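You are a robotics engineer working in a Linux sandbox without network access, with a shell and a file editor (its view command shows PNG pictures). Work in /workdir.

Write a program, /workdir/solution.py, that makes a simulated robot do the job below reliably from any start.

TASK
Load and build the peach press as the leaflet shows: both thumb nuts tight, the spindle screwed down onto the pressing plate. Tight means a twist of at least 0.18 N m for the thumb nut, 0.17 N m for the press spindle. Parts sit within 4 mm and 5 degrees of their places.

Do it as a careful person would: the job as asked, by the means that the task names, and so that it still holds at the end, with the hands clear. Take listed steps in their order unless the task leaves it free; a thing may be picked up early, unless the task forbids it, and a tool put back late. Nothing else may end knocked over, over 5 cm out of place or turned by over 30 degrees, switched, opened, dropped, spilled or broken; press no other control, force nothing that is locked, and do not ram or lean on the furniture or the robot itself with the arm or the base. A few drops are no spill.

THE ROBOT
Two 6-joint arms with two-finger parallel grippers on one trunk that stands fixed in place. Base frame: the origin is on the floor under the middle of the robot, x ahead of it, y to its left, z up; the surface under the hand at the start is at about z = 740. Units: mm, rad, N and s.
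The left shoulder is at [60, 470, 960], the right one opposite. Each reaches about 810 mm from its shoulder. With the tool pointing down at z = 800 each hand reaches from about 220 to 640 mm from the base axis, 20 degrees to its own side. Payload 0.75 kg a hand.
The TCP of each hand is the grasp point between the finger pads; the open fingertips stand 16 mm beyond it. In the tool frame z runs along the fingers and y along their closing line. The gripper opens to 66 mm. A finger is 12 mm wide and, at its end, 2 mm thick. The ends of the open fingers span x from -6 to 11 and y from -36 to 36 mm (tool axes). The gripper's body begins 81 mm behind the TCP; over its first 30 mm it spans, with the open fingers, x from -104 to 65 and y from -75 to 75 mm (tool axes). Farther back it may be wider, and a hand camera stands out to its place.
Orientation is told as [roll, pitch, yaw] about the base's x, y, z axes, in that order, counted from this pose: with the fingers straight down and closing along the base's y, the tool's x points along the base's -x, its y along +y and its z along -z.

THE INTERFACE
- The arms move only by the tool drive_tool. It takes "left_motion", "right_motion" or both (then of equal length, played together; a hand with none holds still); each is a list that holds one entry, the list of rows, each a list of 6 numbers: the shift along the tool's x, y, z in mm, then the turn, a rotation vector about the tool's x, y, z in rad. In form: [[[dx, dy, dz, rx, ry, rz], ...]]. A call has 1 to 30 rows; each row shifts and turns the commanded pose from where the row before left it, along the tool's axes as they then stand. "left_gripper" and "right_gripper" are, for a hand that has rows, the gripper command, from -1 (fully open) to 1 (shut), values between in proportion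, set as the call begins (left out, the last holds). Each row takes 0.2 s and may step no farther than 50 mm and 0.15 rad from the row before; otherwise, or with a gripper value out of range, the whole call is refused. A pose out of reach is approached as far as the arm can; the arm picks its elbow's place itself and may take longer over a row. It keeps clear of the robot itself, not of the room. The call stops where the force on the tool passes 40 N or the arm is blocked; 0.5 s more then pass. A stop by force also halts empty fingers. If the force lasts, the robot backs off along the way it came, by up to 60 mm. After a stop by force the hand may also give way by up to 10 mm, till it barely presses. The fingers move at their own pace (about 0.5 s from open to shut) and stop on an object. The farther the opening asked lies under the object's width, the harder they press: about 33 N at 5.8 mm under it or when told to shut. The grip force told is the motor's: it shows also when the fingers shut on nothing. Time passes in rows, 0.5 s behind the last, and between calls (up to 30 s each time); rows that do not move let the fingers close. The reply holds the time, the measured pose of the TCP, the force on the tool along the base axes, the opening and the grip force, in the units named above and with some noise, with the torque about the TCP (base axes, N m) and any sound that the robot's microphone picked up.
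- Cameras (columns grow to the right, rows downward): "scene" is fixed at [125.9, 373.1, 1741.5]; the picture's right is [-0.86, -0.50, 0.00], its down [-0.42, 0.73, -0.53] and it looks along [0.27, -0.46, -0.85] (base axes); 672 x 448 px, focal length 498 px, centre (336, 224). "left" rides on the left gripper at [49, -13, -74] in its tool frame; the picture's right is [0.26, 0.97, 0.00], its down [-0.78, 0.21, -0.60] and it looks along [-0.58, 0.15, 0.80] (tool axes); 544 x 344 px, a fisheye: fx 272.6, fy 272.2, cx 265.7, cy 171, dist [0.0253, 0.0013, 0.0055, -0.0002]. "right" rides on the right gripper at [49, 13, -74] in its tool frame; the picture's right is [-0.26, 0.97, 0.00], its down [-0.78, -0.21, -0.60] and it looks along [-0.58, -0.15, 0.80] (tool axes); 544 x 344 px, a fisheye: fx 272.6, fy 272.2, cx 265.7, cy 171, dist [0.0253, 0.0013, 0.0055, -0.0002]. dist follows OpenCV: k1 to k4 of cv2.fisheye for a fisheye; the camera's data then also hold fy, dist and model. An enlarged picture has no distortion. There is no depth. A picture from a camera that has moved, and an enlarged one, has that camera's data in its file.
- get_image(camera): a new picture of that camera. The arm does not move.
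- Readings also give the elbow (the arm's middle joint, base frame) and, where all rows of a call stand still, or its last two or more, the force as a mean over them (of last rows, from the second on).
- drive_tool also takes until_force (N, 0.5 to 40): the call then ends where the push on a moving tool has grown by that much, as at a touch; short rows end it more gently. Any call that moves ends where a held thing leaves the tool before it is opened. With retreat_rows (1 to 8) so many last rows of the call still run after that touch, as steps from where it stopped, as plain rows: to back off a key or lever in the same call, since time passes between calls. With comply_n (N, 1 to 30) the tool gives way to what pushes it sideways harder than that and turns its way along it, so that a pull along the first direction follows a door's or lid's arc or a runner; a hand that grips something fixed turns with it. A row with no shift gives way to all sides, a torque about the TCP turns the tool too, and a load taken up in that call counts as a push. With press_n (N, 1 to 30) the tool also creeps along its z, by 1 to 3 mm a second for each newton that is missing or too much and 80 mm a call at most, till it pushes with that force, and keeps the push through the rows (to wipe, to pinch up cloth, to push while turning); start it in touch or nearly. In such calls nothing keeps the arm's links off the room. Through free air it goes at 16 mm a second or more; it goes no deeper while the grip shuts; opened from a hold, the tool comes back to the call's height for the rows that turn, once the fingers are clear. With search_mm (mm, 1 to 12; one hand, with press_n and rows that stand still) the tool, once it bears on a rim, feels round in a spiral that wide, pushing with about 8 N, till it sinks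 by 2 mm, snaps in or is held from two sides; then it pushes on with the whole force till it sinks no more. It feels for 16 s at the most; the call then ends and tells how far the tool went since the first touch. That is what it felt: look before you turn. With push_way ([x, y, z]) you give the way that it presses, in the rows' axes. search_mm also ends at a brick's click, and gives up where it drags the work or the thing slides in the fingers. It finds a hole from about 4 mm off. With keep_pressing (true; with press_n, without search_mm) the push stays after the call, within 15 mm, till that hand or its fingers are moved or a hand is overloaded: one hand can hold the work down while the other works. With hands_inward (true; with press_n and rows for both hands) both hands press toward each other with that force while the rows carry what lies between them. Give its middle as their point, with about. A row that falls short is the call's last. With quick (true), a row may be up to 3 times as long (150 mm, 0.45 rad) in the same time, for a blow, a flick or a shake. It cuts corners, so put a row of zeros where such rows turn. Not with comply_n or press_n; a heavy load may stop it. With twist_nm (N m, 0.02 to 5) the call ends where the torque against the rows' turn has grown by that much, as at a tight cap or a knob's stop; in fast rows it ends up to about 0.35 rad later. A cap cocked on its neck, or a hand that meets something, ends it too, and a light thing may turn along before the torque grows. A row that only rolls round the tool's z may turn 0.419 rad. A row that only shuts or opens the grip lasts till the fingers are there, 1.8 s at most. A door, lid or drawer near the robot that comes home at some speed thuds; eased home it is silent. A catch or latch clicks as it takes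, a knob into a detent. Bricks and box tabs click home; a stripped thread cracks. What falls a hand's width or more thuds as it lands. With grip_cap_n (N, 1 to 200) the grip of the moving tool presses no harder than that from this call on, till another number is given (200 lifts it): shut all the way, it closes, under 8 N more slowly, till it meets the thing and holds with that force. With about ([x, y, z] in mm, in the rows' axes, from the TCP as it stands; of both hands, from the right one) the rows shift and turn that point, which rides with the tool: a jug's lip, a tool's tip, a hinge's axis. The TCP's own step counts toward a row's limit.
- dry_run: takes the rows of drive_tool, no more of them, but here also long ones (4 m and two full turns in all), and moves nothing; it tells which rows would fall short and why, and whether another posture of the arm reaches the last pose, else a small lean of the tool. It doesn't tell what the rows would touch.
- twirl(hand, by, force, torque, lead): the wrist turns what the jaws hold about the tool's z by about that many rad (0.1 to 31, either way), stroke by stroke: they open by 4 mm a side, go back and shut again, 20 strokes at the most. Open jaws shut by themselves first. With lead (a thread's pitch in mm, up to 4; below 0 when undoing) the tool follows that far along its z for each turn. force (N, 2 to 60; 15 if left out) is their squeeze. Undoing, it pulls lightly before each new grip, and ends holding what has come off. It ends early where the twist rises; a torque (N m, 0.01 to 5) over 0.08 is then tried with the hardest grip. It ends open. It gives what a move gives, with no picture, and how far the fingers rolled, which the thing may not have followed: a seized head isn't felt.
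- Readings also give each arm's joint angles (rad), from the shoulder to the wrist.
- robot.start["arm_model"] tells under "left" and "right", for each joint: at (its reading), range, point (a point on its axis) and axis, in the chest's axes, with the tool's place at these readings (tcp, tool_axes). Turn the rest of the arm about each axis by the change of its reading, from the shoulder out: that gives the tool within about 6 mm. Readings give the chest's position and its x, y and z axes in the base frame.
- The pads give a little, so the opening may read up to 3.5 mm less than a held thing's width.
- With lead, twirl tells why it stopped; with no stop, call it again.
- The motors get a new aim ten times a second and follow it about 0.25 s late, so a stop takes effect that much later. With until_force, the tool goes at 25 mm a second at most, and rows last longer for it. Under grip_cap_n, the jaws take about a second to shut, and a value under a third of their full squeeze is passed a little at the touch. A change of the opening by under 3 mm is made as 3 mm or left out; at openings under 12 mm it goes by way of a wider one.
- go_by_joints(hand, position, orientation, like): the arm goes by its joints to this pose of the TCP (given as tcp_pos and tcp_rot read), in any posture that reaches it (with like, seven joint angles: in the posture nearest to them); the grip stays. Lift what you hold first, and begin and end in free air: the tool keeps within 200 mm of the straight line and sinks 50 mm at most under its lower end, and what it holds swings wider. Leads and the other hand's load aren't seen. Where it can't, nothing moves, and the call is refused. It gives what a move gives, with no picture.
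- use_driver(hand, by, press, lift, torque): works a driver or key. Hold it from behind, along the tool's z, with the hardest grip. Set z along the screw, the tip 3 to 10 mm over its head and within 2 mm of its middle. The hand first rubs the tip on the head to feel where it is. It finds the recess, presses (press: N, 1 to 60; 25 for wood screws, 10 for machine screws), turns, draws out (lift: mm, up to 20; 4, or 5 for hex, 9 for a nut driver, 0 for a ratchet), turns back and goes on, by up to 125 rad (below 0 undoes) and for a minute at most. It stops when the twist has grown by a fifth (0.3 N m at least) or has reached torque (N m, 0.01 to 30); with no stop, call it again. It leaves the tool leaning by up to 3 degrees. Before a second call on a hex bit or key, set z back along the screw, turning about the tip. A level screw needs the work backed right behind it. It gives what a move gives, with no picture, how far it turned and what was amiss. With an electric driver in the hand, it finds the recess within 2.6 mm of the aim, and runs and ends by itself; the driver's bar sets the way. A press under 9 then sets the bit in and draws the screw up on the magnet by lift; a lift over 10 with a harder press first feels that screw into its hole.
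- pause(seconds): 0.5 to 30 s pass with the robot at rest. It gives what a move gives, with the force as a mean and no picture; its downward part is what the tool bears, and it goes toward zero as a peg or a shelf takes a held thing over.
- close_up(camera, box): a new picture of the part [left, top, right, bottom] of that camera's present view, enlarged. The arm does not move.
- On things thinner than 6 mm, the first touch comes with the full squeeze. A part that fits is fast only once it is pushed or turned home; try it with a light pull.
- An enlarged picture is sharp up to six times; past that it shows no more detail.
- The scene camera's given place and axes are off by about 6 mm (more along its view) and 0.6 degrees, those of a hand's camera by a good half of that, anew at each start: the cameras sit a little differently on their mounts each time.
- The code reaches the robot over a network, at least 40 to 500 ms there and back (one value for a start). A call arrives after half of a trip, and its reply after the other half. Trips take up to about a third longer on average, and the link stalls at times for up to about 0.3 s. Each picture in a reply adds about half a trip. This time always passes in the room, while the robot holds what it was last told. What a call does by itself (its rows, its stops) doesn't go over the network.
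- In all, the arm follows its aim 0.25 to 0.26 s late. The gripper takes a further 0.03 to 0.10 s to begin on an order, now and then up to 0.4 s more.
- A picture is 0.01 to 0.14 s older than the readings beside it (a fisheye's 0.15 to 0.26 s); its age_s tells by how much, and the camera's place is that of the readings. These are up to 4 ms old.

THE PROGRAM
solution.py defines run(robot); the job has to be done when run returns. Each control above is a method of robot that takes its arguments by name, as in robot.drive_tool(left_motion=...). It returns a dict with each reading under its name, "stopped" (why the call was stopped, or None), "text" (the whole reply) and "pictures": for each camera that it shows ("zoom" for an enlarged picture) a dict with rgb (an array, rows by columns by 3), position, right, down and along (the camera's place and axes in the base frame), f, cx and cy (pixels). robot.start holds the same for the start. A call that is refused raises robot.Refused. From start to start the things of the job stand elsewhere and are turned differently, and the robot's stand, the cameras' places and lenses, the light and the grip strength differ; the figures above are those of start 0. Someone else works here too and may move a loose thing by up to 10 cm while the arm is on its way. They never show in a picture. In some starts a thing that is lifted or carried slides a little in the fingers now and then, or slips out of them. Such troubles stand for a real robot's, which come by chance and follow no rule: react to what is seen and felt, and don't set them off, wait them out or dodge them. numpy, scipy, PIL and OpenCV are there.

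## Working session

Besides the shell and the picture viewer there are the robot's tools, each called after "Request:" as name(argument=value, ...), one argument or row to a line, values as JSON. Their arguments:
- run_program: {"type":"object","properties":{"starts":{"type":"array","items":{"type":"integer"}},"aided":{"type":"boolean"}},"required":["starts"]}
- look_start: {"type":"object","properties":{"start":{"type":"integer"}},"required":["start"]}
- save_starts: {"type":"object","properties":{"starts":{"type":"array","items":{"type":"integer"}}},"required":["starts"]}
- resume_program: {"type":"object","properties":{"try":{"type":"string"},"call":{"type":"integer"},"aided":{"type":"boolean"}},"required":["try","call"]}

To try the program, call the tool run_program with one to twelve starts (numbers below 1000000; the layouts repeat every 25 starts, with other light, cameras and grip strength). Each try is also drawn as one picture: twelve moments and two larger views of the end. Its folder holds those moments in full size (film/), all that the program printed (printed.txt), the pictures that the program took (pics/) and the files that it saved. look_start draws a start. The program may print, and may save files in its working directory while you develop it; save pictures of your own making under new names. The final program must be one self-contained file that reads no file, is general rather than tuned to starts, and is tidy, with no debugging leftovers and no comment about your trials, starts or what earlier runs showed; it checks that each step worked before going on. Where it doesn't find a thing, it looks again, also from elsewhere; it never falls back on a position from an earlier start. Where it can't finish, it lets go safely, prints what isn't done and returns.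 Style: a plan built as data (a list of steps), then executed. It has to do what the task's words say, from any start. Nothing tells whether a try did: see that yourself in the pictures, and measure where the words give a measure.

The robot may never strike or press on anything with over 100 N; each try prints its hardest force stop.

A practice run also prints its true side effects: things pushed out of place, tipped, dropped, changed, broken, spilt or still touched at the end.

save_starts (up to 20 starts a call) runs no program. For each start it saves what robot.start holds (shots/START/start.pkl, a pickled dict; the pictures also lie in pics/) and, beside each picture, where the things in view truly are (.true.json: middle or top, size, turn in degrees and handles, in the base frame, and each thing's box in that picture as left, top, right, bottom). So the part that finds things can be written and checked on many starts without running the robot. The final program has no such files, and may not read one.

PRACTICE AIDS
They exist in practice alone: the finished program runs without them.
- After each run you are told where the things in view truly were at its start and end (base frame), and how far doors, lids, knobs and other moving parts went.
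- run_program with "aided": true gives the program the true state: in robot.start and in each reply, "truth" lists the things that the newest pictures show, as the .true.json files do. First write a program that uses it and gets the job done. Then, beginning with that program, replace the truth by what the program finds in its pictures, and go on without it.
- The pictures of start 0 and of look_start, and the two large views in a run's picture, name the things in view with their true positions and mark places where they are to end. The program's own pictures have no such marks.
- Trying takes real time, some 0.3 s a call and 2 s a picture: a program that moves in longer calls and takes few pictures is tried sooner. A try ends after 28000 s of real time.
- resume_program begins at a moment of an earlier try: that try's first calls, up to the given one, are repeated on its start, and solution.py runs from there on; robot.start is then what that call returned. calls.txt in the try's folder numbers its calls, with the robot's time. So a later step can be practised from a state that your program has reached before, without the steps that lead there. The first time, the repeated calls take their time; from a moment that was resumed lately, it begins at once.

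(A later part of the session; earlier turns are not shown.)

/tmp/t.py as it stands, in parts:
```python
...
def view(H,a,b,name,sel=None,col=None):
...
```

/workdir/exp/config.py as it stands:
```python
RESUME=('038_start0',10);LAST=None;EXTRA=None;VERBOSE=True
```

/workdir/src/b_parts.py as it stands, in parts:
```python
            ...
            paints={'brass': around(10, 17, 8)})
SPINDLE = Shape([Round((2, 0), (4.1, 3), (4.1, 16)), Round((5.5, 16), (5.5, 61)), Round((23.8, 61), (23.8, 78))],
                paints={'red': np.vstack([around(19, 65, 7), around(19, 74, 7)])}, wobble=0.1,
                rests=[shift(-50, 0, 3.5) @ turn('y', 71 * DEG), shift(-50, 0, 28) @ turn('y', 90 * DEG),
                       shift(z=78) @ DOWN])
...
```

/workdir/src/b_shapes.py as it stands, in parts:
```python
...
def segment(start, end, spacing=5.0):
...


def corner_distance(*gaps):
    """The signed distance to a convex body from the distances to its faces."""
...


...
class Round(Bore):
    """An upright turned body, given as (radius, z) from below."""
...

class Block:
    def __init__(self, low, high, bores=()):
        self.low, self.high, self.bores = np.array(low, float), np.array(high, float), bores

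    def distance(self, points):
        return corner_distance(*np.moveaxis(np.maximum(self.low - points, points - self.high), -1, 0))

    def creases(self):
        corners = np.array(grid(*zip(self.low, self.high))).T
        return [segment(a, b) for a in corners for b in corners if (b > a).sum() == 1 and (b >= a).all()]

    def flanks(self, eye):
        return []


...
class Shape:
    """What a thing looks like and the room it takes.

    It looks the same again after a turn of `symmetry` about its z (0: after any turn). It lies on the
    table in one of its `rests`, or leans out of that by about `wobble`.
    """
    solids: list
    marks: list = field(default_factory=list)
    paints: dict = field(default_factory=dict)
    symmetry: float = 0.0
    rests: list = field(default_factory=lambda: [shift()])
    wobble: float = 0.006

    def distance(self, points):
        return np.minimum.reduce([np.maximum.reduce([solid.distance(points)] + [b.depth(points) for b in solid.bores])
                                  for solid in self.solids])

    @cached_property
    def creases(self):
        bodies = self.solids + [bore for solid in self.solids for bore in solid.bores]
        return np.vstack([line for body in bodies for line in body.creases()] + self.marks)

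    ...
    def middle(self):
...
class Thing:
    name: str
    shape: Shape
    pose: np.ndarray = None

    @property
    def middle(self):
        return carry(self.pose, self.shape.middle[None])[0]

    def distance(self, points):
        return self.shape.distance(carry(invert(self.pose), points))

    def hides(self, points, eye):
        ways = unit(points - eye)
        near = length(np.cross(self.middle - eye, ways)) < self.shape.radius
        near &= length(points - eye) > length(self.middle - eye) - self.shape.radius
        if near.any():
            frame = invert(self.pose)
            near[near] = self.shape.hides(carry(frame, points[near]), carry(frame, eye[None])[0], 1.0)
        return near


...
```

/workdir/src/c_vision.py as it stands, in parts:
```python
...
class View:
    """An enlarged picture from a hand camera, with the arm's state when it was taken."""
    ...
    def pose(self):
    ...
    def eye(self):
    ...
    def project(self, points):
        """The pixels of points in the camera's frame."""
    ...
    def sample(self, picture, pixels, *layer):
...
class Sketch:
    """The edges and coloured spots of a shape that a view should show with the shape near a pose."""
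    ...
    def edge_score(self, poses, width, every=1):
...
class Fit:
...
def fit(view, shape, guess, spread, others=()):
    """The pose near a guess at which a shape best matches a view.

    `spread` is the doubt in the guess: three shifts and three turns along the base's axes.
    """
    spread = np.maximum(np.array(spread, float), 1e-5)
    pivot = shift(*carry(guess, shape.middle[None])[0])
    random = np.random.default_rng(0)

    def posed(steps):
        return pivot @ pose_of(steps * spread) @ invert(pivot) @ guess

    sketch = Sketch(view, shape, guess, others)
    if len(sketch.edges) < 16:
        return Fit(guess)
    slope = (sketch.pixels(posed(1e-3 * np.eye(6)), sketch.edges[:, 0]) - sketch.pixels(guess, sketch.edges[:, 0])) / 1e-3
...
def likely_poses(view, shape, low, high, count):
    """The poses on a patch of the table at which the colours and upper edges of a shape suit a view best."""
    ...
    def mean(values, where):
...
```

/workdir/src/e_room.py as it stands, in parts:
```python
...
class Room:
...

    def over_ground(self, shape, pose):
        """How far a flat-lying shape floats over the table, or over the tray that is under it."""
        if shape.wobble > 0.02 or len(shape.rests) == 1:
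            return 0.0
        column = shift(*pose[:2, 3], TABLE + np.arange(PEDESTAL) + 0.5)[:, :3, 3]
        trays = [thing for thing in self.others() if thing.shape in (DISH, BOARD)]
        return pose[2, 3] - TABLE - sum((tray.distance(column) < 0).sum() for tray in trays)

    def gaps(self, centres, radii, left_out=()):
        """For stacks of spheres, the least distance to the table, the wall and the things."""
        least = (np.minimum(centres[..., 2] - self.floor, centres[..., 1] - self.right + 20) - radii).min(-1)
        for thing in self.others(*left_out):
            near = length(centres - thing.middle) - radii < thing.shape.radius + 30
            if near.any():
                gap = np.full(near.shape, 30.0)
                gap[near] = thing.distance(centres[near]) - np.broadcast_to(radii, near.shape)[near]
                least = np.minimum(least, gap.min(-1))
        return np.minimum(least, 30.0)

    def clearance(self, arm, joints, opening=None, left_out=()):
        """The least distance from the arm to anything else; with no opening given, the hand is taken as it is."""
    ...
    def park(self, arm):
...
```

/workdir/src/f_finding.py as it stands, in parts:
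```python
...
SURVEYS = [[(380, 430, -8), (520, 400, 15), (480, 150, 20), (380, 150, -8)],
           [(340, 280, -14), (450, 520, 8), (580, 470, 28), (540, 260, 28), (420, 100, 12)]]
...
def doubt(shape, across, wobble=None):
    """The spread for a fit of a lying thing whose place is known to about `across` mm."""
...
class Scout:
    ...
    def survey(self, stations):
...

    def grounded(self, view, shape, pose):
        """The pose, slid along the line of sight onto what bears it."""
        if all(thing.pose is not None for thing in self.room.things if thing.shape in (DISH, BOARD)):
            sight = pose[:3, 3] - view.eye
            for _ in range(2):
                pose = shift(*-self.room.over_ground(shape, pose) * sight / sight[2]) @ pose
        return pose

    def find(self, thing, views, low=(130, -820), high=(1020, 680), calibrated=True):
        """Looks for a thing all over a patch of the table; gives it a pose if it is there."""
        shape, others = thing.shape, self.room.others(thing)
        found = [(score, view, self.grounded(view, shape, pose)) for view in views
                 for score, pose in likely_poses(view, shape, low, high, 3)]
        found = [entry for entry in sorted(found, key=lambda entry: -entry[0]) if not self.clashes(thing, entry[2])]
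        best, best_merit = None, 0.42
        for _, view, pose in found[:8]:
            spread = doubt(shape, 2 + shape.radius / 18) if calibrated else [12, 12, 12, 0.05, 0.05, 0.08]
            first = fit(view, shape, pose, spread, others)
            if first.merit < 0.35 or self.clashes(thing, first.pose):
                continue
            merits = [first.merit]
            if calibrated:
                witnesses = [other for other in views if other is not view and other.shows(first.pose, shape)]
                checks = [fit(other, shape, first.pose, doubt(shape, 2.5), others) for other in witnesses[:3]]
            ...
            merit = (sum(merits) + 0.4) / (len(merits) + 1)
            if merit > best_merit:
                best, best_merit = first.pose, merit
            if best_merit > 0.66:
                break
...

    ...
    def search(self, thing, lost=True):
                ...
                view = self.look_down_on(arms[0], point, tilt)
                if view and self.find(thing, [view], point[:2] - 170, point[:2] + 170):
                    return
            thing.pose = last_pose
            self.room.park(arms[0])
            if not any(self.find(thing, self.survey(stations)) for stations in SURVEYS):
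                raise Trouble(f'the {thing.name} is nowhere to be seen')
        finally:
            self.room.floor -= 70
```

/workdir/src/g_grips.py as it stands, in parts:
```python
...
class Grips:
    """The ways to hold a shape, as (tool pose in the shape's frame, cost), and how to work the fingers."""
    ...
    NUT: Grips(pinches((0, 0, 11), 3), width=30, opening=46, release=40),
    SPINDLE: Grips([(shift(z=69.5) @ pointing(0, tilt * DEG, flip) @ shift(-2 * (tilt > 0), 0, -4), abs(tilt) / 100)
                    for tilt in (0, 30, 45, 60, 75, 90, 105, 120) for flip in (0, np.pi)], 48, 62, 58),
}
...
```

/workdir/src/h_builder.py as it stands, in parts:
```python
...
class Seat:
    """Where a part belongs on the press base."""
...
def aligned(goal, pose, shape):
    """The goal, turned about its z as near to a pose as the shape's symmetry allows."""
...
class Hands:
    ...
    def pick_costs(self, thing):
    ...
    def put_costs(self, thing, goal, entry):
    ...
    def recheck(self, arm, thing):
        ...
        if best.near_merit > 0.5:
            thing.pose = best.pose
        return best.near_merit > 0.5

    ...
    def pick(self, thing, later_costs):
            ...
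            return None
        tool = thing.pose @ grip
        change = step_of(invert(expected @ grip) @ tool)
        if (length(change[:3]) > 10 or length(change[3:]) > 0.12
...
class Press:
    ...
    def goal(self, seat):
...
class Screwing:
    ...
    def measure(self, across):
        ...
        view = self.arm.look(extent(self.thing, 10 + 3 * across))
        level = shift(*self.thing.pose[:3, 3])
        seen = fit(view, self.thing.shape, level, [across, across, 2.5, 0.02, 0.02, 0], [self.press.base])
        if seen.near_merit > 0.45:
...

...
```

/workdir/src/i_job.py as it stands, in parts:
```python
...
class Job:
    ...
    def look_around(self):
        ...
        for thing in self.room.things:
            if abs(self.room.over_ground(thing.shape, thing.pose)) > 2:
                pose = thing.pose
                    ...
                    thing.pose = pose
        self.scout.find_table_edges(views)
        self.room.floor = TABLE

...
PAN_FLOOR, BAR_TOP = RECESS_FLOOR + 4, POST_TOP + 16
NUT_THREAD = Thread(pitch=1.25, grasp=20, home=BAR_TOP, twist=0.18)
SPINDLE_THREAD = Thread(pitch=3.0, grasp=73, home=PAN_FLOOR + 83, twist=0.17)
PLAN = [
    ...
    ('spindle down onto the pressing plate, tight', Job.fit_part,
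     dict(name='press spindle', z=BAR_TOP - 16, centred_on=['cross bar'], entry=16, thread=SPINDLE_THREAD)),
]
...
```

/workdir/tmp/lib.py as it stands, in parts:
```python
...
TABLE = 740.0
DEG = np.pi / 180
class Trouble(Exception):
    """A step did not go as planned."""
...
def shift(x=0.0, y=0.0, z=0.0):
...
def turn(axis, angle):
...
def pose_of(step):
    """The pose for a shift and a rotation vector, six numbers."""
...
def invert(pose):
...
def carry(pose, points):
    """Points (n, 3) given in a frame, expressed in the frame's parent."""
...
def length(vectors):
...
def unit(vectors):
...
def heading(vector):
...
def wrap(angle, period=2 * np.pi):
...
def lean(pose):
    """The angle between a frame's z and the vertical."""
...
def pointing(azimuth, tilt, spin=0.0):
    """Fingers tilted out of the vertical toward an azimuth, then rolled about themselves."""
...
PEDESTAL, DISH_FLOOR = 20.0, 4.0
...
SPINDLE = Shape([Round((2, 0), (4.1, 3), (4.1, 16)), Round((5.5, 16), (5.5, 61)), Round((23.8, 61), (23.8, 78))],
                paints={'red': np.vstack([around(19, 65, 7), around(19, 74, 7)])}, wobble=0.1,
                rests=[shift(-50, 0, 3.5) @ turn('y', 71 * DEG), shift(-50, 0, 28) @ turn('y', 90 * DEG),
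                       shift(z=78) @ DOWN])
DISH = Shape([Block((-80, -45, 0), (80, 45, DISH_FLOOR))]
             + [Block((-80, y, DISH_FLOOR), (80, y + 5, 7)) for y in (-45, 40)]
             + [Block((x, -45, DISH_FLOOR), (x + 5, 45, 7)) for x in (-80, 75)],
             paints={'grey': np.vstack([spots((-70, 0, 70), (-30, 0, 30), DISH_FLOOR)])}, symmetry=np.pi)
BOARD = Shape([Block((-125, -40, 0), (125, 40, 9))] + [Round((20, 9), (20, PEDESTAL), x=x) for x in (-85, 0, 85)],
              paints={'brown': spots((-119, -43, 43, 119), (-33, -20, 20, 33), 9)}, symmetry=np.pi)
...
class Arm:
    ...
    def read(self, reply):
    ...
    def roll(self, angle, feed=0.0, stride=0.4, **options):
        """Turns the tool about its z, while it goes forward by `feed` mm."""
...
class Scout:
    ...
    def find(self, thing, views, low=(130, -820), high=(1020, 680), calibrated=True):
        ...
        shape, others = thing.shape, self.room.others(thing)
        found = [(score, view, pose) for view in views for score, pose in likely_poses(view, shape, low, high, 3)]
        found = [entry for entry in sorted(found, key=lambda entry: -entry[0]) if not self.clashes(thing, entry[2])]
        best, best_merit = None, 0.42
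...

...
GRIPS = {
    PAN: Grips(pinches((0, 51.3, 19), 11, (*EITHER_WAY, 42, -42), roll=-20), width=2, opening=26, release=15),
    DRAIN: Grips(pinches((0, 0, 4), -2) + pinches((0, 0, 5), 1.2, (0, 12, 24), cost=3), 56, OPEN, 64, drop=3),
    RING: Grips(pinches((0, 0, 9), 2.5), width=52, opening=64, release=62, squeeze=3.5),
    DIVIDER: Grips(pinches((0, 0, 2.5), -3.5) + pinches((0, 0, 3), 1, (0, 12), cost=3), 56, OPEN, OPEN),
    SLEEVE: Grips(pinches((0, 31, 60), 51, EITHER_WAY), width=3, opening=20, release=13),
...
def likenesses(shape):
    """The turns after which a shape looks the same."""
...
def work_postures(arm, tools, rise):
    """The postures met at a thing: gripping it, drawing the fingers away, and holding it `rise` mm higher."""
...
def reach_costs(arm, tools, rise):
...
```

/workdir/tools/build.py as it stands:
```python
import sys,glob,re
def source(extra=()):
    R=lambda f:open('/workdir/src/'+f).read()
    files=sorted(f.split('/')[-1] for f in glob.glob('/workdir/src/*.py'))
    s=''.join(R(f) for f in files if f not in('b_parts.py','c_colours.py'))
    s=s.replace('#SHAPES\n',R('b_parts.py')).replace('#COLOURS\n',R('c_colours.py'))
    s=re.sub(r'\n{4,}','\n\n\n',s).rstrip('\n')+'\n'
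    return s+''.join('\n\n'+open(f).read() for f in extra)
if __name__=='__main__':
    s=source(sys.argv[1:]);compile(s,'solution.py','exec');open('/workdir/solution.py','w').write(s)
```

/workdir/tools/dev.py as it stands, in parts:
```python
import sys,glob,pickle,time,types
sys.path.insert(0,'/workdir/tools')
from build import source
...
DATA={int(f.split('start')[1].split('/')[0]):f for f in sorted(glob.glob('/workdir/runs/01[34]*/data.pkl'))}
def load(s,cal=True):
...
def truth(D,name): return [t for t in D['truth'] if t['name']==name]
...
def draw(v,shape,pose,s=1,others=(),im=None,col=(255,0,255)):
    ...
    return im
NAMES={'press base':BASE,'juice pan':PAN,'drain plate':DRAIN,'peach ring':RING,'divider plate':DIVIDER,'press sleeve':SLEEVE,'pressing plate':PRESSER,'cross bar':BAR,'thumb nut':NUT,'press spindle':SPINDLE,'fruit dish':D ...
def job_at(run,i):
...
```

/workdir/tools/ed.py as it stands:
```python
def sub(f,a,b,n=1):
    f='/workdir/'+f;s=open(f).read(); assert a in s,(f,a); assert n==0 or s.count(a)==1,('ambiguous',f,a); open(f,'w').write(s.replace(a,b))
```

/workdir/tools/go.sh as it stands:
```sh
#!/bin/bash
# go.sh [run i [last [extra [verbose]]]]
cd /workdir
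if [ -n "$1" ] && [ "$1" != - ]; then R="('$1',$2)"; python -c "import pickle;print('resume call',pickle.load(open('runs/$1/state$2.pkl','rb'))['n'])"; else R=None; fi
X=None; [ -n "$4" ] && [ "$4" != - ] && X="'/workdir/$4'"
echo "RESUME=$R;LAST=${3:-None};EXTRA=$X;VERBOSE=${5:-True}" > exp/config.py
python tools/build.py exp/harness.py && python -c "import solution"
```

View /workdir/runs/039_start0/ov0945.jpg

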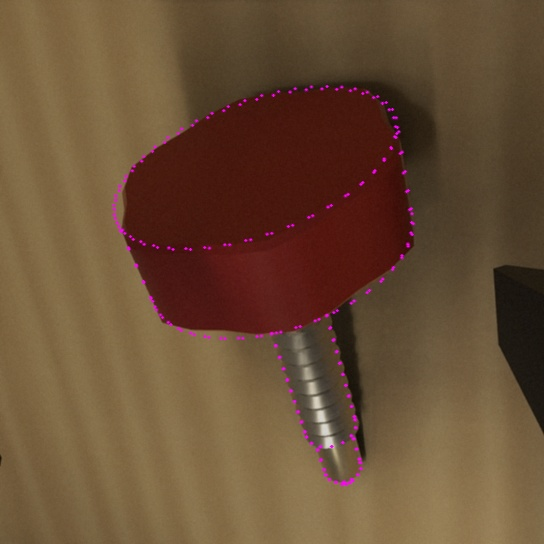

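View /workdir/runs/039_start0/film.png

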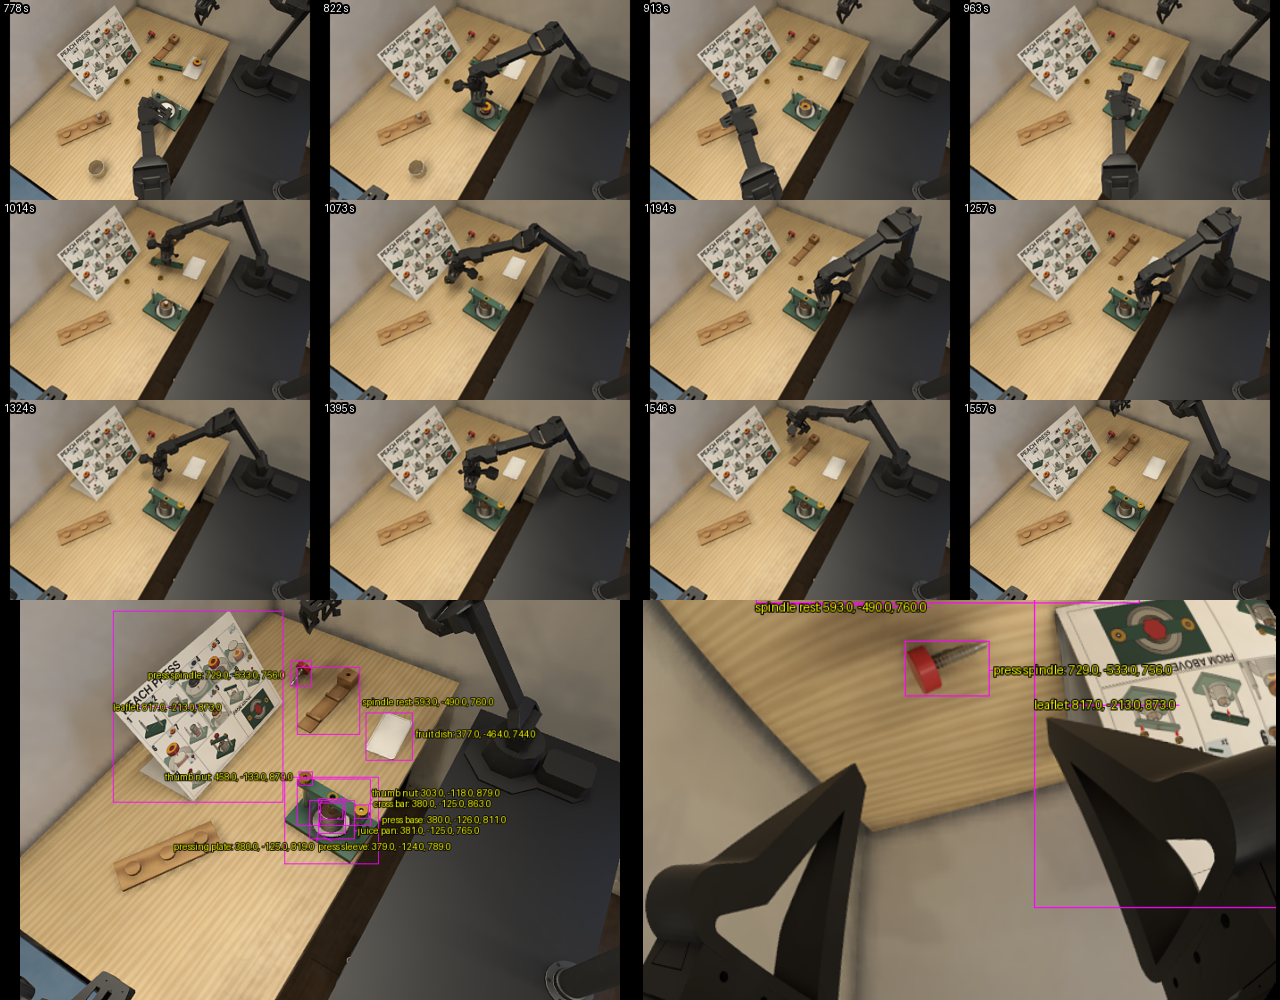

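```bash
cd /workdir && python - <<'E'
import sys;sys.path.insert(0,'/workdir/tools')
from ed import sub
sub('src/b_shapes.py','''class Block:
''','''class Knob:
    """An upright knob with six lobes, one of them along x."""
    bores = ()

    def __init__(self, radius, lobe, low, high):
        self.radius, self.lobe, self.low, self.high = radius, lobe, low, high

    def reach(self, angle):
        return self.radius + self.lobe * np.cos(6 * angle)

    def rim(self, z, count):
        angle = np.linspace(0, 2 * np.pi, count, endpoint=False) + np.array([[0], [1e-3]])
        here, ahead = np.stack([self.reach(angle) * np.cos(angle), self.reach(angle) * np.sin(angle), z + 0 * angle], -1)
        return np.stack([here, unit(ahead - here)], 1)

    def distance(self, points):
        z = points[..., 2]
        return corner_distance(length(points[..., :2]) - self.reach(heading(points)),
                               np.maximum(self.low - z, z - self.high))

    def creases(self):
        return [self.rim(z, 48) for z in (self.low, self.high)]

    def flanks(self, eye):
        points, tangents = np.swapaxes(self.rim(self.low, 240), 0, 1)
        facing = np.cross(tangents, eye - points)[:, 2] > 0
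        return [segment(point, [*point[:2], self.high], 3.0) for point in points[facing != np.roll(facing, 1)]]


class Block:
''')
E
cat >> tools/dev.py <<'E'
def fit_view(F):
    a=types.SimpleNamespace(opening=F['opening'],joints=None,tool=lambda j=None:F['tool'],mount=F['mount'],mount_doubt=1.2,table_colour=F['colour'],side=F['side'])
    return View(dict(rgb=cv2.imdecode(F['png'],1),f=F['f'],cx=F['c'][0],cy=F['c'][1]),a)
def fits(run): return pickle.load(open(f'/workdir/runs/{run}/fits.pkl','rb'))
E
cat > tmp/t42.py <<'E'
exec(open('/workdir/tools/dev.py').read())
F=[f for f in fits('039_start0') if f['name']=='SPINDLE'][0]
v=fit_view(F)
def mk(r,a,lo=61,hi=78): return Shape([Round((2, 0), (4.1, 3), (4.1, 16)), Round((5.5, 16), (5.5, lo)), Knob(r,a,lo,hi)],paints=SPINDLE.paints,symmetry=np.pi/3)
res=[]
for r,a in ((23.5,1.5),(23,2),(24,1),(23.75,1.25)):
  for sp in (0,15,30,45):
    s=mk(r,a);f=fit(v,s,F['pose']@turn('z',sp*DEG),[3,3,3,.1,.1,.1]);res.append((f.edges,r,a,sp,f.pose,s))
    print(r,a,sp,round(f.edges,2),f.pose[:3,3],lean(f.pose)/DEG,f.pose[2,:2])
b=max(res,key=lambda x:x[0]);cv2.imwrite('tmp/m.png',draw(v,b[5],b[4],2)[...,::-1])
E
python tmp/t42.py
```

```text
23.5 1.5 0 0.38 [ 729.37 -499.85  745.41] 70.92902377253219 [-0.93 -0.16]
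23.5 1.5 15 0.51 [ 730.14 -498.59  742.76] 72.08168493156253 [-0.84  0.45]
23.5 1.5 30 0.52 [ 730.58 -498.59  743.33] 72.08570105272037 [-0.8   0.51]
23.5 1.5 45 0.51 [ 730.91 -498.44  742.96] 72.18094653330222 [-0.79  0.53]
23 2 0 0.36 [ 730.6  -498.12  742.77] 71.20793554381987 [-0.91 -0.27]
23 2 15 0.42 [ 730.65 -498.28  742.94] 71.65697254464763 [-0.87  0.38]
23 2 30 0.45 [ 729.95 -498.88  743.96] 71.39624586486147 [-0.79  0.52]
23 2 45 0.44 [ 729.97 -498.89  744.  ] 71.4319856313181 [-0.79  0.52]
24 1 0 0.43 [ 729.83 -499.1   744.32] 71.39794786999572 [-0.91 -0.26]
24 1 15 0.51 [ 730.59 -498.17  741.66] 72.36782324559643 [-0.85  0.42]
24 1 30 0.53 [ 731.25 -498.08  742.34] 72.83489520075916 [-0.82  0.49]
24 1 45 0.52 [ 731.25 -498.1   742.42] 72.86913086339032 [-0.81  0.51]
23.75 1.25 0 0.39 [ 729.86 -499.26  744.47] 71.21823434209894 [-0.93 -0.15]
23.75 1.25 15 0.57 [ 730.48 -498.33  741.85] 72.15518344203396 [-0.84  0.44]
23.75 1.25 30 0.55 [ 730.49 -498.33  741.82] 72.14247787602746 [-0.84  0.45]
23.75 1.25 45 0.54 [ 731.21 -498.23  742.52] 72.56405526075872 [-0.81  0.51]
```

View /workdir/tmp/m.png

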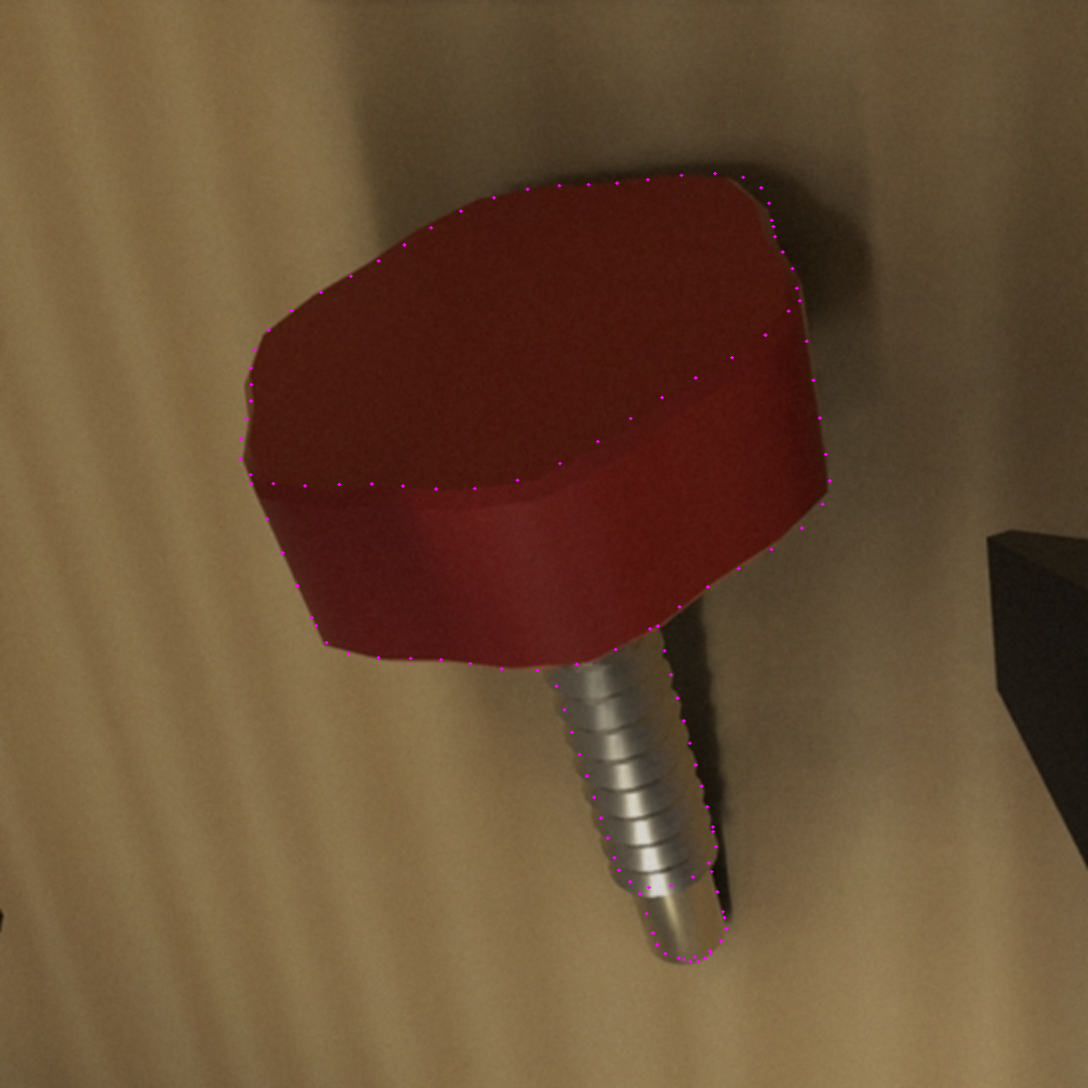

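```bash
cd /workdir && cat > tmp/t43.py <<'E'
exec(open('/workdir/tools/dev.py').read())
F=[f for f in fits('039_start0') if f['name']=='SPINDLE'][0]
def mk(p): 
    r,a,lo,ch,tr,pr,pl=p
    return Shape([Round((pr-1.5, 0), (pr, 1.5), (pr, pl)), Round((tr, pl), (tr, lo)), Knob(r,a,lo,78-ch)],paints=SPINDLE.paints,symmetry=np.pi/3)
p0=np.array([23.7,1.3,61,1,5.8,4.1,16]);s0=mk(p0)
cases=[(fit_view(F),F['pose'])]
for s in DATA:
    D,arms,V=load(s);t=truth(D,'press spindle')
    for v in V:
        if v.tag!='close':continue
        c=[x for x in v.info['truth'] if x['name']=='press spindle'] if 'truth' in v.info else t
        if not c:continue
        m=np.array(c[0]['centre'])
        if length(m-v.eye)>260 or not v.sample(v.free,v.project(carry(invert(v.pose),m[None])))[0]:continue
        L=likely_poses(v,SPINDLE,m[:2]-60,m[:2]+60,1)
        if L:cases.append((v,L[0][1]))
print(len(cases))
good=[]
for v,g in cases:
    g=fit(v,SPINDLE,g,[5,5,4,.1,.1,.15]).pose
    f=max((fit(v,s0,g@turn('z',sp*DEG),[2,2,2,.08,.08,.08]) for sp in (0,15,30,45)),key=lambda f:f.edges)
    print(round(f.edges,2),round(f.share,2),round(lean(f.pose)/DEG),round(wrap(heading(f.pose[2,:2]),np.pi/3)/DEG),f.pose[2,3].round(1))
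    if f.edges>.42:good.append([v,f.pose])
p=p0.copy()
for it in range(4):
    # joint gauss-newton via finite differences of robust edge cost
    def cost(p):
        s=mk(p);return np.mean([Sketch(v,s,fit(v,s,g,[.3,.3,.6,.01,.01,.01]).pose).edge_score(fit(v,s,g,[.3,.3,.6,.01,.01,.01]).pose,2.5) for v,g in good])
    if it>1:break
    for i,d in enumerate([.25,.2,.7,.6,.25,.2,1]):
        if i==0:continue
        c=[cost(p+k*d*np.eye(7)[i]-(k*d*np.eye(7)[0] if i==1 else 0)) for k in(-1,0,1)];k=np.argmax(c)-1;p=p+k*d*np.eye(7)[i]-(k*d*np.eye(7)[0] if i==1 else 0);print(i,np.round(c,3),p,flush=True)
    for c in good:c[1]=fit(c[0],mk(p),c[1],[1,1,2,.03,.03,.03]).pose
ims=[cv2.resize(draw(v,mk(p),g,1),(400,400)) for v,g in good[:6]]
cv2.imwrite('tmp/m.png',np.vstack([np.hstack(ims[:3]),np.hstack(ims[3:6])])[...,::-1])
E
time python tmp/t43.py
```

```text
12
0.59 1.0 70 -29 739.9
0.7 1.0 72 -28 743.7
0.7 1.0 78 -11 749.8
0.6 1.0 71 9 742.7
0.81 1.0 73 -1 746.1
0.52 1.0 90 -8 769.4
0.7 1.0 70 -21 740.9
0.5 1.0 70 18 747.8
0.47 1.0 66 -11 738.6
0.77 1.0 71 25 741.5
0.48 1.0 66 -4 734.6
0.59 1.0 72 -1 742.3
1 [0.62 0.62 0.58] [23.9  1.1 61.   1.   5.8  4.1 16. ]
2 [0.61 0.62 0.61] [23.9  1.1 61.   1.   5.8  4.1 16. ]
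3 [0.61 0.62 0.61] [23.9  1.1 61.   1.   5.8  4.1 16. ]
4 [0.62 0.62 0.62] [23.9  1.1 61.   1.   5.8  4.1 16. ]
5 [0.62 0.62 0.62] [23.9  1.1 61.   1.   5.8  4.3 16. ]
6 [0.61 0.62 0.61] [23.9  1.1 61.   1.   5.8  4.3 16. ]
1 [0.62 0.63 0.62] [23.9  1.1 61.   1.   5.8  4.3 16. ]
2 [0.62 0.63 0.62] [23.9  1.1 61.   1.   5.8  4.3 16. ]
3 [0.62 0.63 0.61] [23.9  1.1 61.   1.   5.8  4.3 16. ]
4 [0.63 0.63 0.63] [23.9  1.1 61.   1.   5.8  4.3 16. ]
5 [0.63 0.63 0.63] [23.9  1.1 61.   1.   5.8  4.5 16. ]
6 [0.62 0.63 0.62] [23.9  1.1 61.   1.   5.8  4.5 16. ]
real	1m16.413s
user	1m15.469s
sys	0m0.699s
```

View /workdir/tmp/m.png

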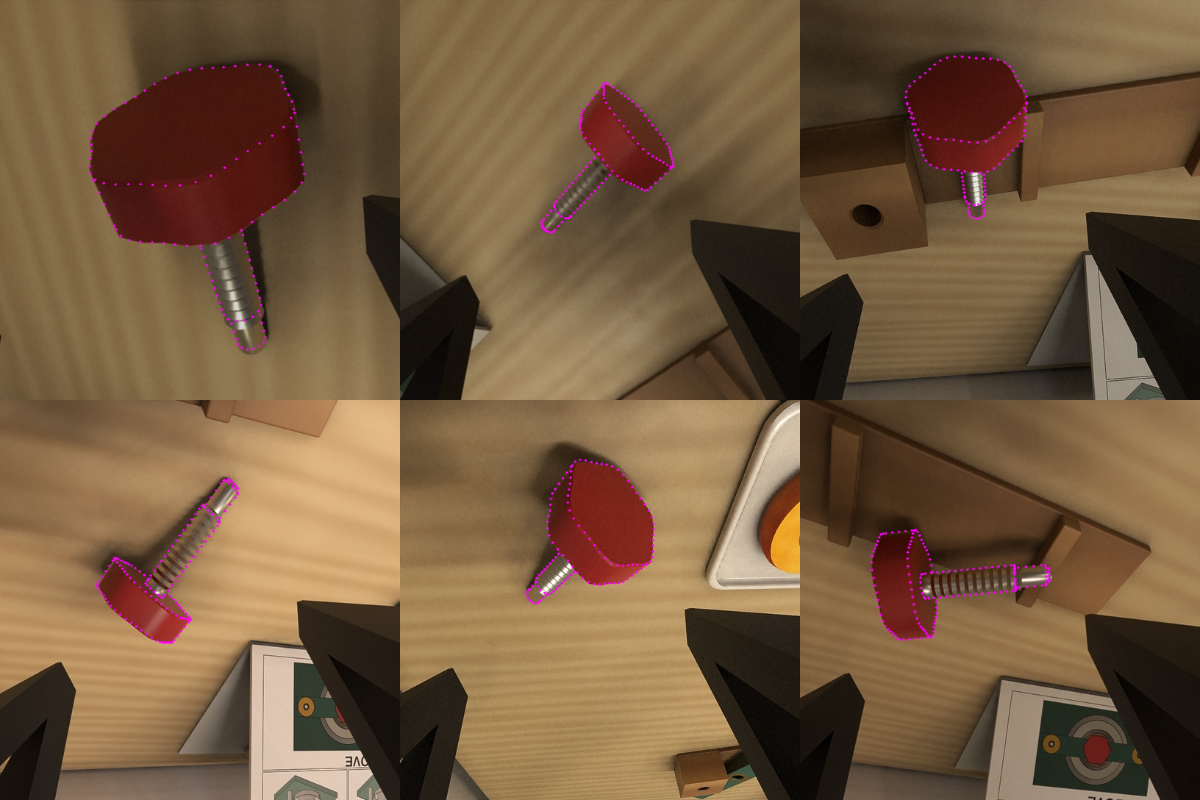

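```bash
cd /workdir && for d in runs/014_*; do echo $d $(stat -c %y $d/printed.txt | cut -c12-19) $(tail -1 $d/printed.txt | cut -c1-60); done; python - <<'E'
import sys;sys.path.insert(0,'/workdir/tools')
from ed import sub
sub('src/b_parts.py',"Shape([Round((2, 0), (4.1, 3), (4.1, 16)), Round((5.5, 16), (5.5, 61)), Round((23.8, 61), (23.8, 78))],","Shape([Round((3, 0), (4.4, 1.5), (4.4, 16)), Round((5.8, 16), (5.8, 61)), Knob(23.9, 1.1, 61, 77)],")
sub('src/b_parts.py',"wobble=0.1,\n","wobble=0.1, spins=(0, 15, 30, 45),\n")
sub('src/b_shapes.py',"""    table in one of its `rests`, or leans out of that by about `wobble`.
""","""    table in one of its `rests`, or leans out of that by about `wobble`. A round thing with lobes has
    to be tried in each of its `spins` (degrees).
""")
sub('src/b_shapes.py',"""    wobble: float = 0.006
""","""    wobble: float = 0.006
    spins: tuple = (0,)
""")
sub('src/c_vision.py','''    """
    spread = np.maximum(np.array(spread, float), 1e-5)
''','''    """
    spread = np.maximum(np.maximum(spread, 1e-5), np.r_[0, 0, 0, 0.1 * np.abs(guess[:3, 2])] * (len(shape.spins) > 1))
    return max((fit_from(view, shape, guess @ turn('z', spin * DEG), spread, others) for spin in shape.spins),
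               key=lambda found: found.edges)


def fit_from(view, shape, guess, spread, others):
    """A random search over ever smaller steps, then a least-squares match of the edges."""
''')
sub('src/h_builder.py',"        tool = thing.pose @ grip\n","        tool = aligned(thing.pose, expected, thing.shape) @ grip\n")
E
cat > tmp/t44.py <<'E'
exec(open('/workdir/tools/dev.py').read())
job=job_at('039_start0',12)
F=[f for f in fits('039_start0') if f['name']=='SPINDLE'][0]
v=fit_view(F);th=job.named['press spindle']
f=fit(v,SPINDLE,F['guess'],doubt(SPINDLE,3));print(f.edges,f.near_merit,f.pose[:3,3],lean(f.pose)/DEG)
seat=Seat(th,115,0,[job.named['cross bar']],16);g=GRIPS[SPINDLE]
put=job.hands.put_costs(th,shift(z=g.drop)@job.press.goal(seat),16);print(put)
for p in (F['guess'],F['pose'],f.pose):
    th.pose=p;print(job.hands.pick_costs(th).min(1)[1])
E
python tmp/t44.py
```

```text
runs/014_start10 06:33:14
runs/014_start12 06:33:18
runs/014_start13 06:33:38
runs/014_start14 06:33:43
runs/014_start16 06:36:18 no look cross bar
runs/014_start17 06:34:05
runs/014_start18 06:35:48 no look thumb nut
runs/014_start3 06:33:14
runs/014_start4 06:33:38
runs/014_start6 06:33:18
0.6496517 0.6496517 [ 732.54 -499.47  739.44] 70.43460273134555
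[[ inf  inf  inf  inf 0.35 0.41 0.42 0.42 0.48 0.44 0.52 0.46 0.85  inf 1.54  inf]
 [0.27 0.27 0.33 0.34 0.4  0.36 0.42 0.38 0.47 0.42 0.52 0.45 0.59  inf 1.24  inf]]
[ inf  inf  inf  inf  inf  inf 1.88 1.87 1.63 1.63 1.92 1.9   inf  inf  inf  inf]
[inf inf inf inf inf inf inf inf inf inf inf inf inf inf inf inf]
[inf inf inf inf inf inf inf inf inf inf inf inf inf inf inf inf]
```

```bash
cd /workdir && cat >> tmp/t44.py <<'E'
arm=job.arms[1]
for p in (F['guess'],F['pose']):
    th.pose=p;print(p[:3,3],lean(p)/DEG,heading(p[:3,2])/DEG)
    tools=p@likenesses(SPINDLE)[:,None]@g.tools
    rc=reach_costs(arm,tools,25)
    for i,j in zip(*np.nonzero(np.isfinite(rc))):
        if j%2==0:
            gp=job.room.clearance(arm,work_postures(arm,tools[i,j],25),g.opening,[th])
            if gp.min()>-4:print(i,j,round(rc[i,j],2),gp,round(180-lean(tools[i,j])/DEG),'roll',round(np.arcsin(tools[i,j][2,1])/DEG))
E
python tmp/t44.py | tail -n +6
```

```text
[inf inf inf inf inf inf inf inf inf inf inf inf inf inf inf inf]
[ 731.   -495.68  744.38] 69.25922626470404 -98.09240922747152
2 6 0.84 [ 2.89  9.94 22.28 30.   27.89] 28 roll 27
2 8 0.43 [ 2.69  9.71 21.99 30.   27.69] 29 roll 27
2 10 0.55 [ 2.36  8.86 20.25 30.   27.36] 36 roll 27
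3 4 0.82 [-2.19  0.46  6.31 23.55 19.53] 44 roll 41
3 10 1.33 [-2.43  2.9  12.23 27.71 22.57] 48 roll 41
3 12 0.67 [-1.96  0.96  9.93 22.61 22.03] 57 roll 41
[ 730.08 -498.7   743.86] 72.16323986275691 -93.83693421267637
2 8 0.83 [-0.29  6.88 19.43 30.   24.71] 26 roll 26
2 10 0.71 [-0.79  5.97 17.82 30.   24.21] 32 roll 26
2 12 1.14 [-0.6   5.31 15.64 30.   24.4 ] 42 roll 26
```

```bash
cd /workdir && python - <<'E'
import sys,re;sys.path.insert(0,'/workdir/tools')
from ed import sub
s=open('src/e_room.py').read();a=s.index('    def over_ground');b=s.index('    def gaps(self')
s=s[:a]+'''    def bed(self, thing):
        """Slides a thing along the line of sight onto what bears it, as one picture tells distance poorly."""
        shape, others = thing.shape, self.others(thing)
        rest = min(shape.rests, key=lambda pose: (round(abs(lean(pose) - lean(thing.pose)) / 0.4), pose[2, 3]))
        if shape not in GRIPS or abs(lean(rest) - lean(thing.pose)) > 0.08 + shape.wobble:
            return
        column = shift(*thing.middle[:2], TABLE + np.arange(PEDESTAL) + 0.5)[:, :3, 3]
        ground = TABLE + sum((tray.distance(column) < 0).sum() for tray in others if tray.shape in (DISH, BOARD))
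        points = carry(thing.pose, shape.creases[::3, 0])
        if (shape.wobble < 0.02 and ground > TABLE) or all(other.distance(points).min() > 4 for other in others):
            axis, pivot = unit(np.cross([0, 0, 1], thing.pose[:3, 2])), shift(*thing.middle)
            levelled = pivot @ pose_of(np.r_[0, 0, 0, axis * (lean(rest) - lean(thing.pose))]) @ invert(pivot)
            sight = thing.middle - thing.seen_from
            height = ground + carry(rest, shape.middle[None])[0, 2] - thing.middle[2]
            if abs(height) < 25:
                thing.pose = shift(*sight * height / sight[2]) @ levelled @ thing.pose

'''+s[b:];open('src/e_room.py','w').write(s)
s=open('src/f_finding.py').read();a=s.index('    def grounded');b=s.index('    def find(self')
s=s[:a]+s[b:];open('src/f_finding.py','w').write(s)
sub('src/f_finding.py','''        found = [(score, view, self.grounded(view, shape, pose)) for view in views
                 for score, pose in likely_poses(view, shape, low, high, 3)]
''','''        found = [(score, view, pose) for view in views for score, pose in likely_poses(view, shape, low, high, 3)]
''')
sub('src/f_finding.py','''                best, best_merit = first.pose, merit
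''','''                best, best_merit, thing.seen_from = first.pose, merit, view.eye
''')
sub('src/f_finding.py','''                if view and self.find(thing, [view], point[:2] - 170, point[:2] + 170):
                    return
            thing.pose = last_pose
            self.room.park(arms[0])
            if not any(self.find(thing, self.survey(stations)) for stations in SURVEYS):
                raise Trouble(f'the {thing.name} is nowhere to be seen')
''','''                if view and self.find(thing, [view], point[:2] - 170, point[:2] + 170):
                    break
            else:
                thing.pose = last_pose
                self.room.park(arms[0])
                if not any(self.find(thing, self.survey(stations)) for stations in SURVEYS):
                    raise Trouble(f'the {thing.name} is nowhere to be seen')
            self.room.bed(thing)
''')
sub('src/b_shapes.py','''    pose: np.ndarray = None
''','''    pose: np.ndarray = None
    seen_from: np.ndarray = None
''')
s=open('src/i_job.py').read();a=s.index('            if abs(self.room.over_ground');b=s.index('        self.scout.find_table_edges')
s=s[:a]+'            self.room.bed(thing)\n'+s[b:];open('src/i_job.py','w').write(s)
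sub('src/h_builder.py','''            thing.pose = best.pose
        return best.near_merit > 0.5''','''            thing.pose, thing.seen_from = best.pose, view.eye
            self.room.bed(thing)
        return best.near_merit > 0.5''')
sub('src/g_grips.py','''    SPINDLE: Grips([(shift(z=69.5) @ pointing(0, tilt * DEG, flip) @ shift(-2 * (tilt > 0), 0, -4), abs(tilt) / 100)
                    for tilt in (0, 30, 45, 60, 75, 90, 105, 120) for flip in (0, np.pi)], 48, 62, 58),''','''    SPINDLE: Grips([(shift(z=69) @ pointing(0, tilt * DEG, flip) @ shift(-2 * (tilt > 0), 0, -back), (tilt + 12 * back) / 100)
                    for back in (4, 10) for tilt in (0, 30, 45, 60, 75, 90, 105, 120) for flip in (0, np.pi)], 48, 60, 58),''')
E
cat > tmp/t44.py <<'E'
exec(open('/workdir/tools/dev.py').read())
job=job_at('039_start0',12)
F=[f for f in fits('039_start0') if f['name']=='SPINDLE'][0]
v=fit_view(F);th=job.named['press spindle']
f=fit(v,SPINDLE,F['guess'],doubt(SPINDLE,3));th.pose=f.pose;th.seen_from=v.eye;job.room.bed(th);print(th.pose[:3,3],th.middle,lean(th.pose)/DEG)
t=time.time();print(job.hands.pick_costs(th).min(1)[1],time.time()-t)
E
python tmp/t44.py;tools/go.sh 039_start0 12 None - True
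```

```text
[ 730.46 -500.85  743.5 ] [ 727.36 -537.12  756.03] 70.99999999999999
[ inf  inf  inf  inf  inf  inf  inf  inf  inf  inf  inf  inf  inf 3.04  inf  inf  inf  inf  inf  inf  inf  inf 3.22 3.19 2.74 2.75 2.97 2.95 3.47 3.46  inf  inf] 0.04407525062561035
resume call 941
```

Request:
resume_program(
  try="039_start0",
  call=941,
  aided=true,
)

```text
start 0: the program ran to its end; ended at 1602 s after 37 calls; force stops 0; side effects: none; picture: runs/040_start0/film.png
truly, at the start (base frame, mm): press base middle [418.0, -176.0, 811.0], turned 6.0 degrees; juice pan middle [427.0, 89.0, 753.0], turned -103.0 degrees; drain plate middle [681.0, 151.0, 764.0], turned -122.0 degrees; press sleeve middle [486.0, 281.0, 773.0], turned 105.0 degrees; peach ring middle [375.0, -426.0, 752.0], turned -87.0 degrees; divider plate middle [725.0, 224.0, 762.0], turned -122.0 degrees; peach ring middle [379.0, -502.0, 752.0], turned -87.0 degrees; pressing plate middle [636.0, 79.0, 779.0], turned -122.0 degrees; cross bar middle [523.0, -391.0, 752.0], turned 16.0 degrees; thumb nut middle [508.0, -296.0, 748.0], turned 1.0 degrees; press spindle middle [729.0, -533.0, 756.0], turned 26.0 degrees; fruit dish middle [377.0, -464.0, 744.0], turned -87.0 degrees; spindle rest middle [593.0, -490.0, 760.0], turned -95.0 degrees; plate board middle [681.0, 151.0, 750.0], turned -122.0 degrees
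truly, at the end (base frame, mm): press base middle [380.0, -126.0, 811.0], turned -5.0 degrees; juice pan middle [381.0, -125.0, 765.0], turned -65.0 degrees; press sleeve middle [379.0, -124.0, 789.0], turned 165.0 degrees; pressing plate middle [380.0, -125.0, 819.0], turned -174.0 degrees; cross bar middle [380.0, -125.0, 863.0], turned -5.0 degrees; thumb nut middle [303.0, -118.0, 879.0], turned -76.0 degrees; thumb nut middle [458.0, -133.0, 879.0], turned 8.0 degrees; press spindle middle [380.0, -125.0, 889.0], turned -142.0 degrees; fruit dish middle [377.0, -464.0, 744.0], turned -87.0 degrees; leaflet middle [817.0, -213.0, 873.0], turned -91.0 degrees
[941 0s 801] == 12 spindle down onto the pressing plate, tight
[946 1550s 807]   look repeated 3 [0. 0. 0.]
[946 1550s 808]   recheck SPINDLE e0.64 p1.00 s1.00 moved [6.1 2.5 1.6] [-2.6  1.8 31.6] truth [ 0.8 -2.8 -3.8]
[946 1550s 809]   recheck SPINDLE e0.65 p1.00 s1.00 moved [6.  2.5 1.6] [-2.5  1.9 31.8] truth [ 0.8 -2.8 -3.8]
[949 1556s 813]     settle True 1 [-0.4  0.   2.5] [ 0.2 -0.2 -0.1] F [-3.5  0.9 -0.7]
[953 1562s 816]     settle True 4 [-0.1 -0.9  0.4] [-0.2 -1.   0.4] F [-7.1  0.9 -0.8]
[957 1567s 822]     settle True 4 [-0.4  0.1 -0.7] [-0.  -0.9  0.1] F [-0.4  0.4  1. ]
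[958 1569s 823]   grip right 48.3 33.0 tilt 29 q [-0.14, 1.08, 0.84, 0.02, 0.71, -1.75]
[964 1583s 837]   measure_load SPINDLE e0.74 p1.00 s0.71 moved [-0.7  0.5 -1.9] [-0.4  1.9  1.3] truth [-0.8 -2.5 -1.5]
[964 1583s 838]   measure PRESS e0.74 p0.76 s0.51 moved [ 0.3 -0.7 -1.3] [ 0.2 -0.  -0.3] truth [-1.4 -1.7  1.8]
[967 1588s 843]     settle True 2 [0.4 0.2 0.3] [-0.6 -0.2 -0.9] F [ 6.2  0.6 -2.1]
[970 1592s 846]     settle False 3 [-0.5 -1.5  0.2] [-0.4  0.2 -3.1] F [ 2.4  0.1 -2.4]
[971 1593s 849]     settle True 1 [-0.3 -0.8  1.1] [-0.1  0.3 -3.1] F [-1.2 -0.1 -1.8]
[973 1596s 856]     settle True 2 [ 0.4 -0.7 -0.7] [-0.2  0.2 -2.8] F [ 0.8 -2.3 -4.5]
[978 1602s 864]   measure PRESS e0.70 p0.68 s0.51 moved [ 0.1 -0.4 -1.1] [ 0. -0.  0.] truth [-1.5 -1.6  1.9]
[978 1602s 865]   is_seated SPINDLE e0.76 p0.96 s0.83 moved [-1.4 -0.4 -4.7] [-0.1  1.8 -1.2] truth [-1.4 -2.9 -1.3]
[978 1602s 865] Traceback (most recent call last):
  File "solution.py", line 1952, in run
    log('==',i,title);action(job,**details);pickle.dump(state(job,i+1),open(f'state{i+1}.pkl','wb'))
                      ~~~~~~^^^^^^^^^^^^^^^
  File "solution.py", line 1814, in fit_part
    if not any(self.careful(thing, self.try_seat, seat) for _ in range(8)):
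           ~~~^^^^^^^^^^^^^^^^^^^^^^^^^^^^^^^^^^^^^^^^^^^^^^^^^^^^^^^^^^^^
  File "solution.py", line 1814, in <genexpr>
    if not any(self.careful(thing, self.try_seat, seat) for _ in range(8)):
               ~~~~~~~~~~~~^^^^^^^^^^^^^^^^^^^^^^^^^^^^
  File "solution.py", line 1751, in careful
    return action(*details, **options)
  File "solution.py", line 1809, in try_seat
    raise Trouble('not seated')
<run_path>.Trouble: not seated
```

```bash
cd /workdir && python - <<'E'
import sys,re;sys.path.insert(0,'/workdir/tools')
from ed import sub
sub('src/i_job.py',"z=BAR_TOP - 16, centred_on=['cross bar'], entry=16","z=BAR_TOP - 21, centred_on=['cross bar'], entry=21")
sub('src/i_job.py',"home=PAN_FLOOR + 83","home=PAN_FLOOR + 82")
sub('src/h_builder.py',"        level = shift(*self.thing.pose[:3, 3])\n","        level = shift(*self.thing.pose[:3, 3]) @ turn('z', heading(self.thing.pose[:3, 0]))\n")
E
tools/go.sh 039_start0 12 None - True
```

```text
resume call 941
```

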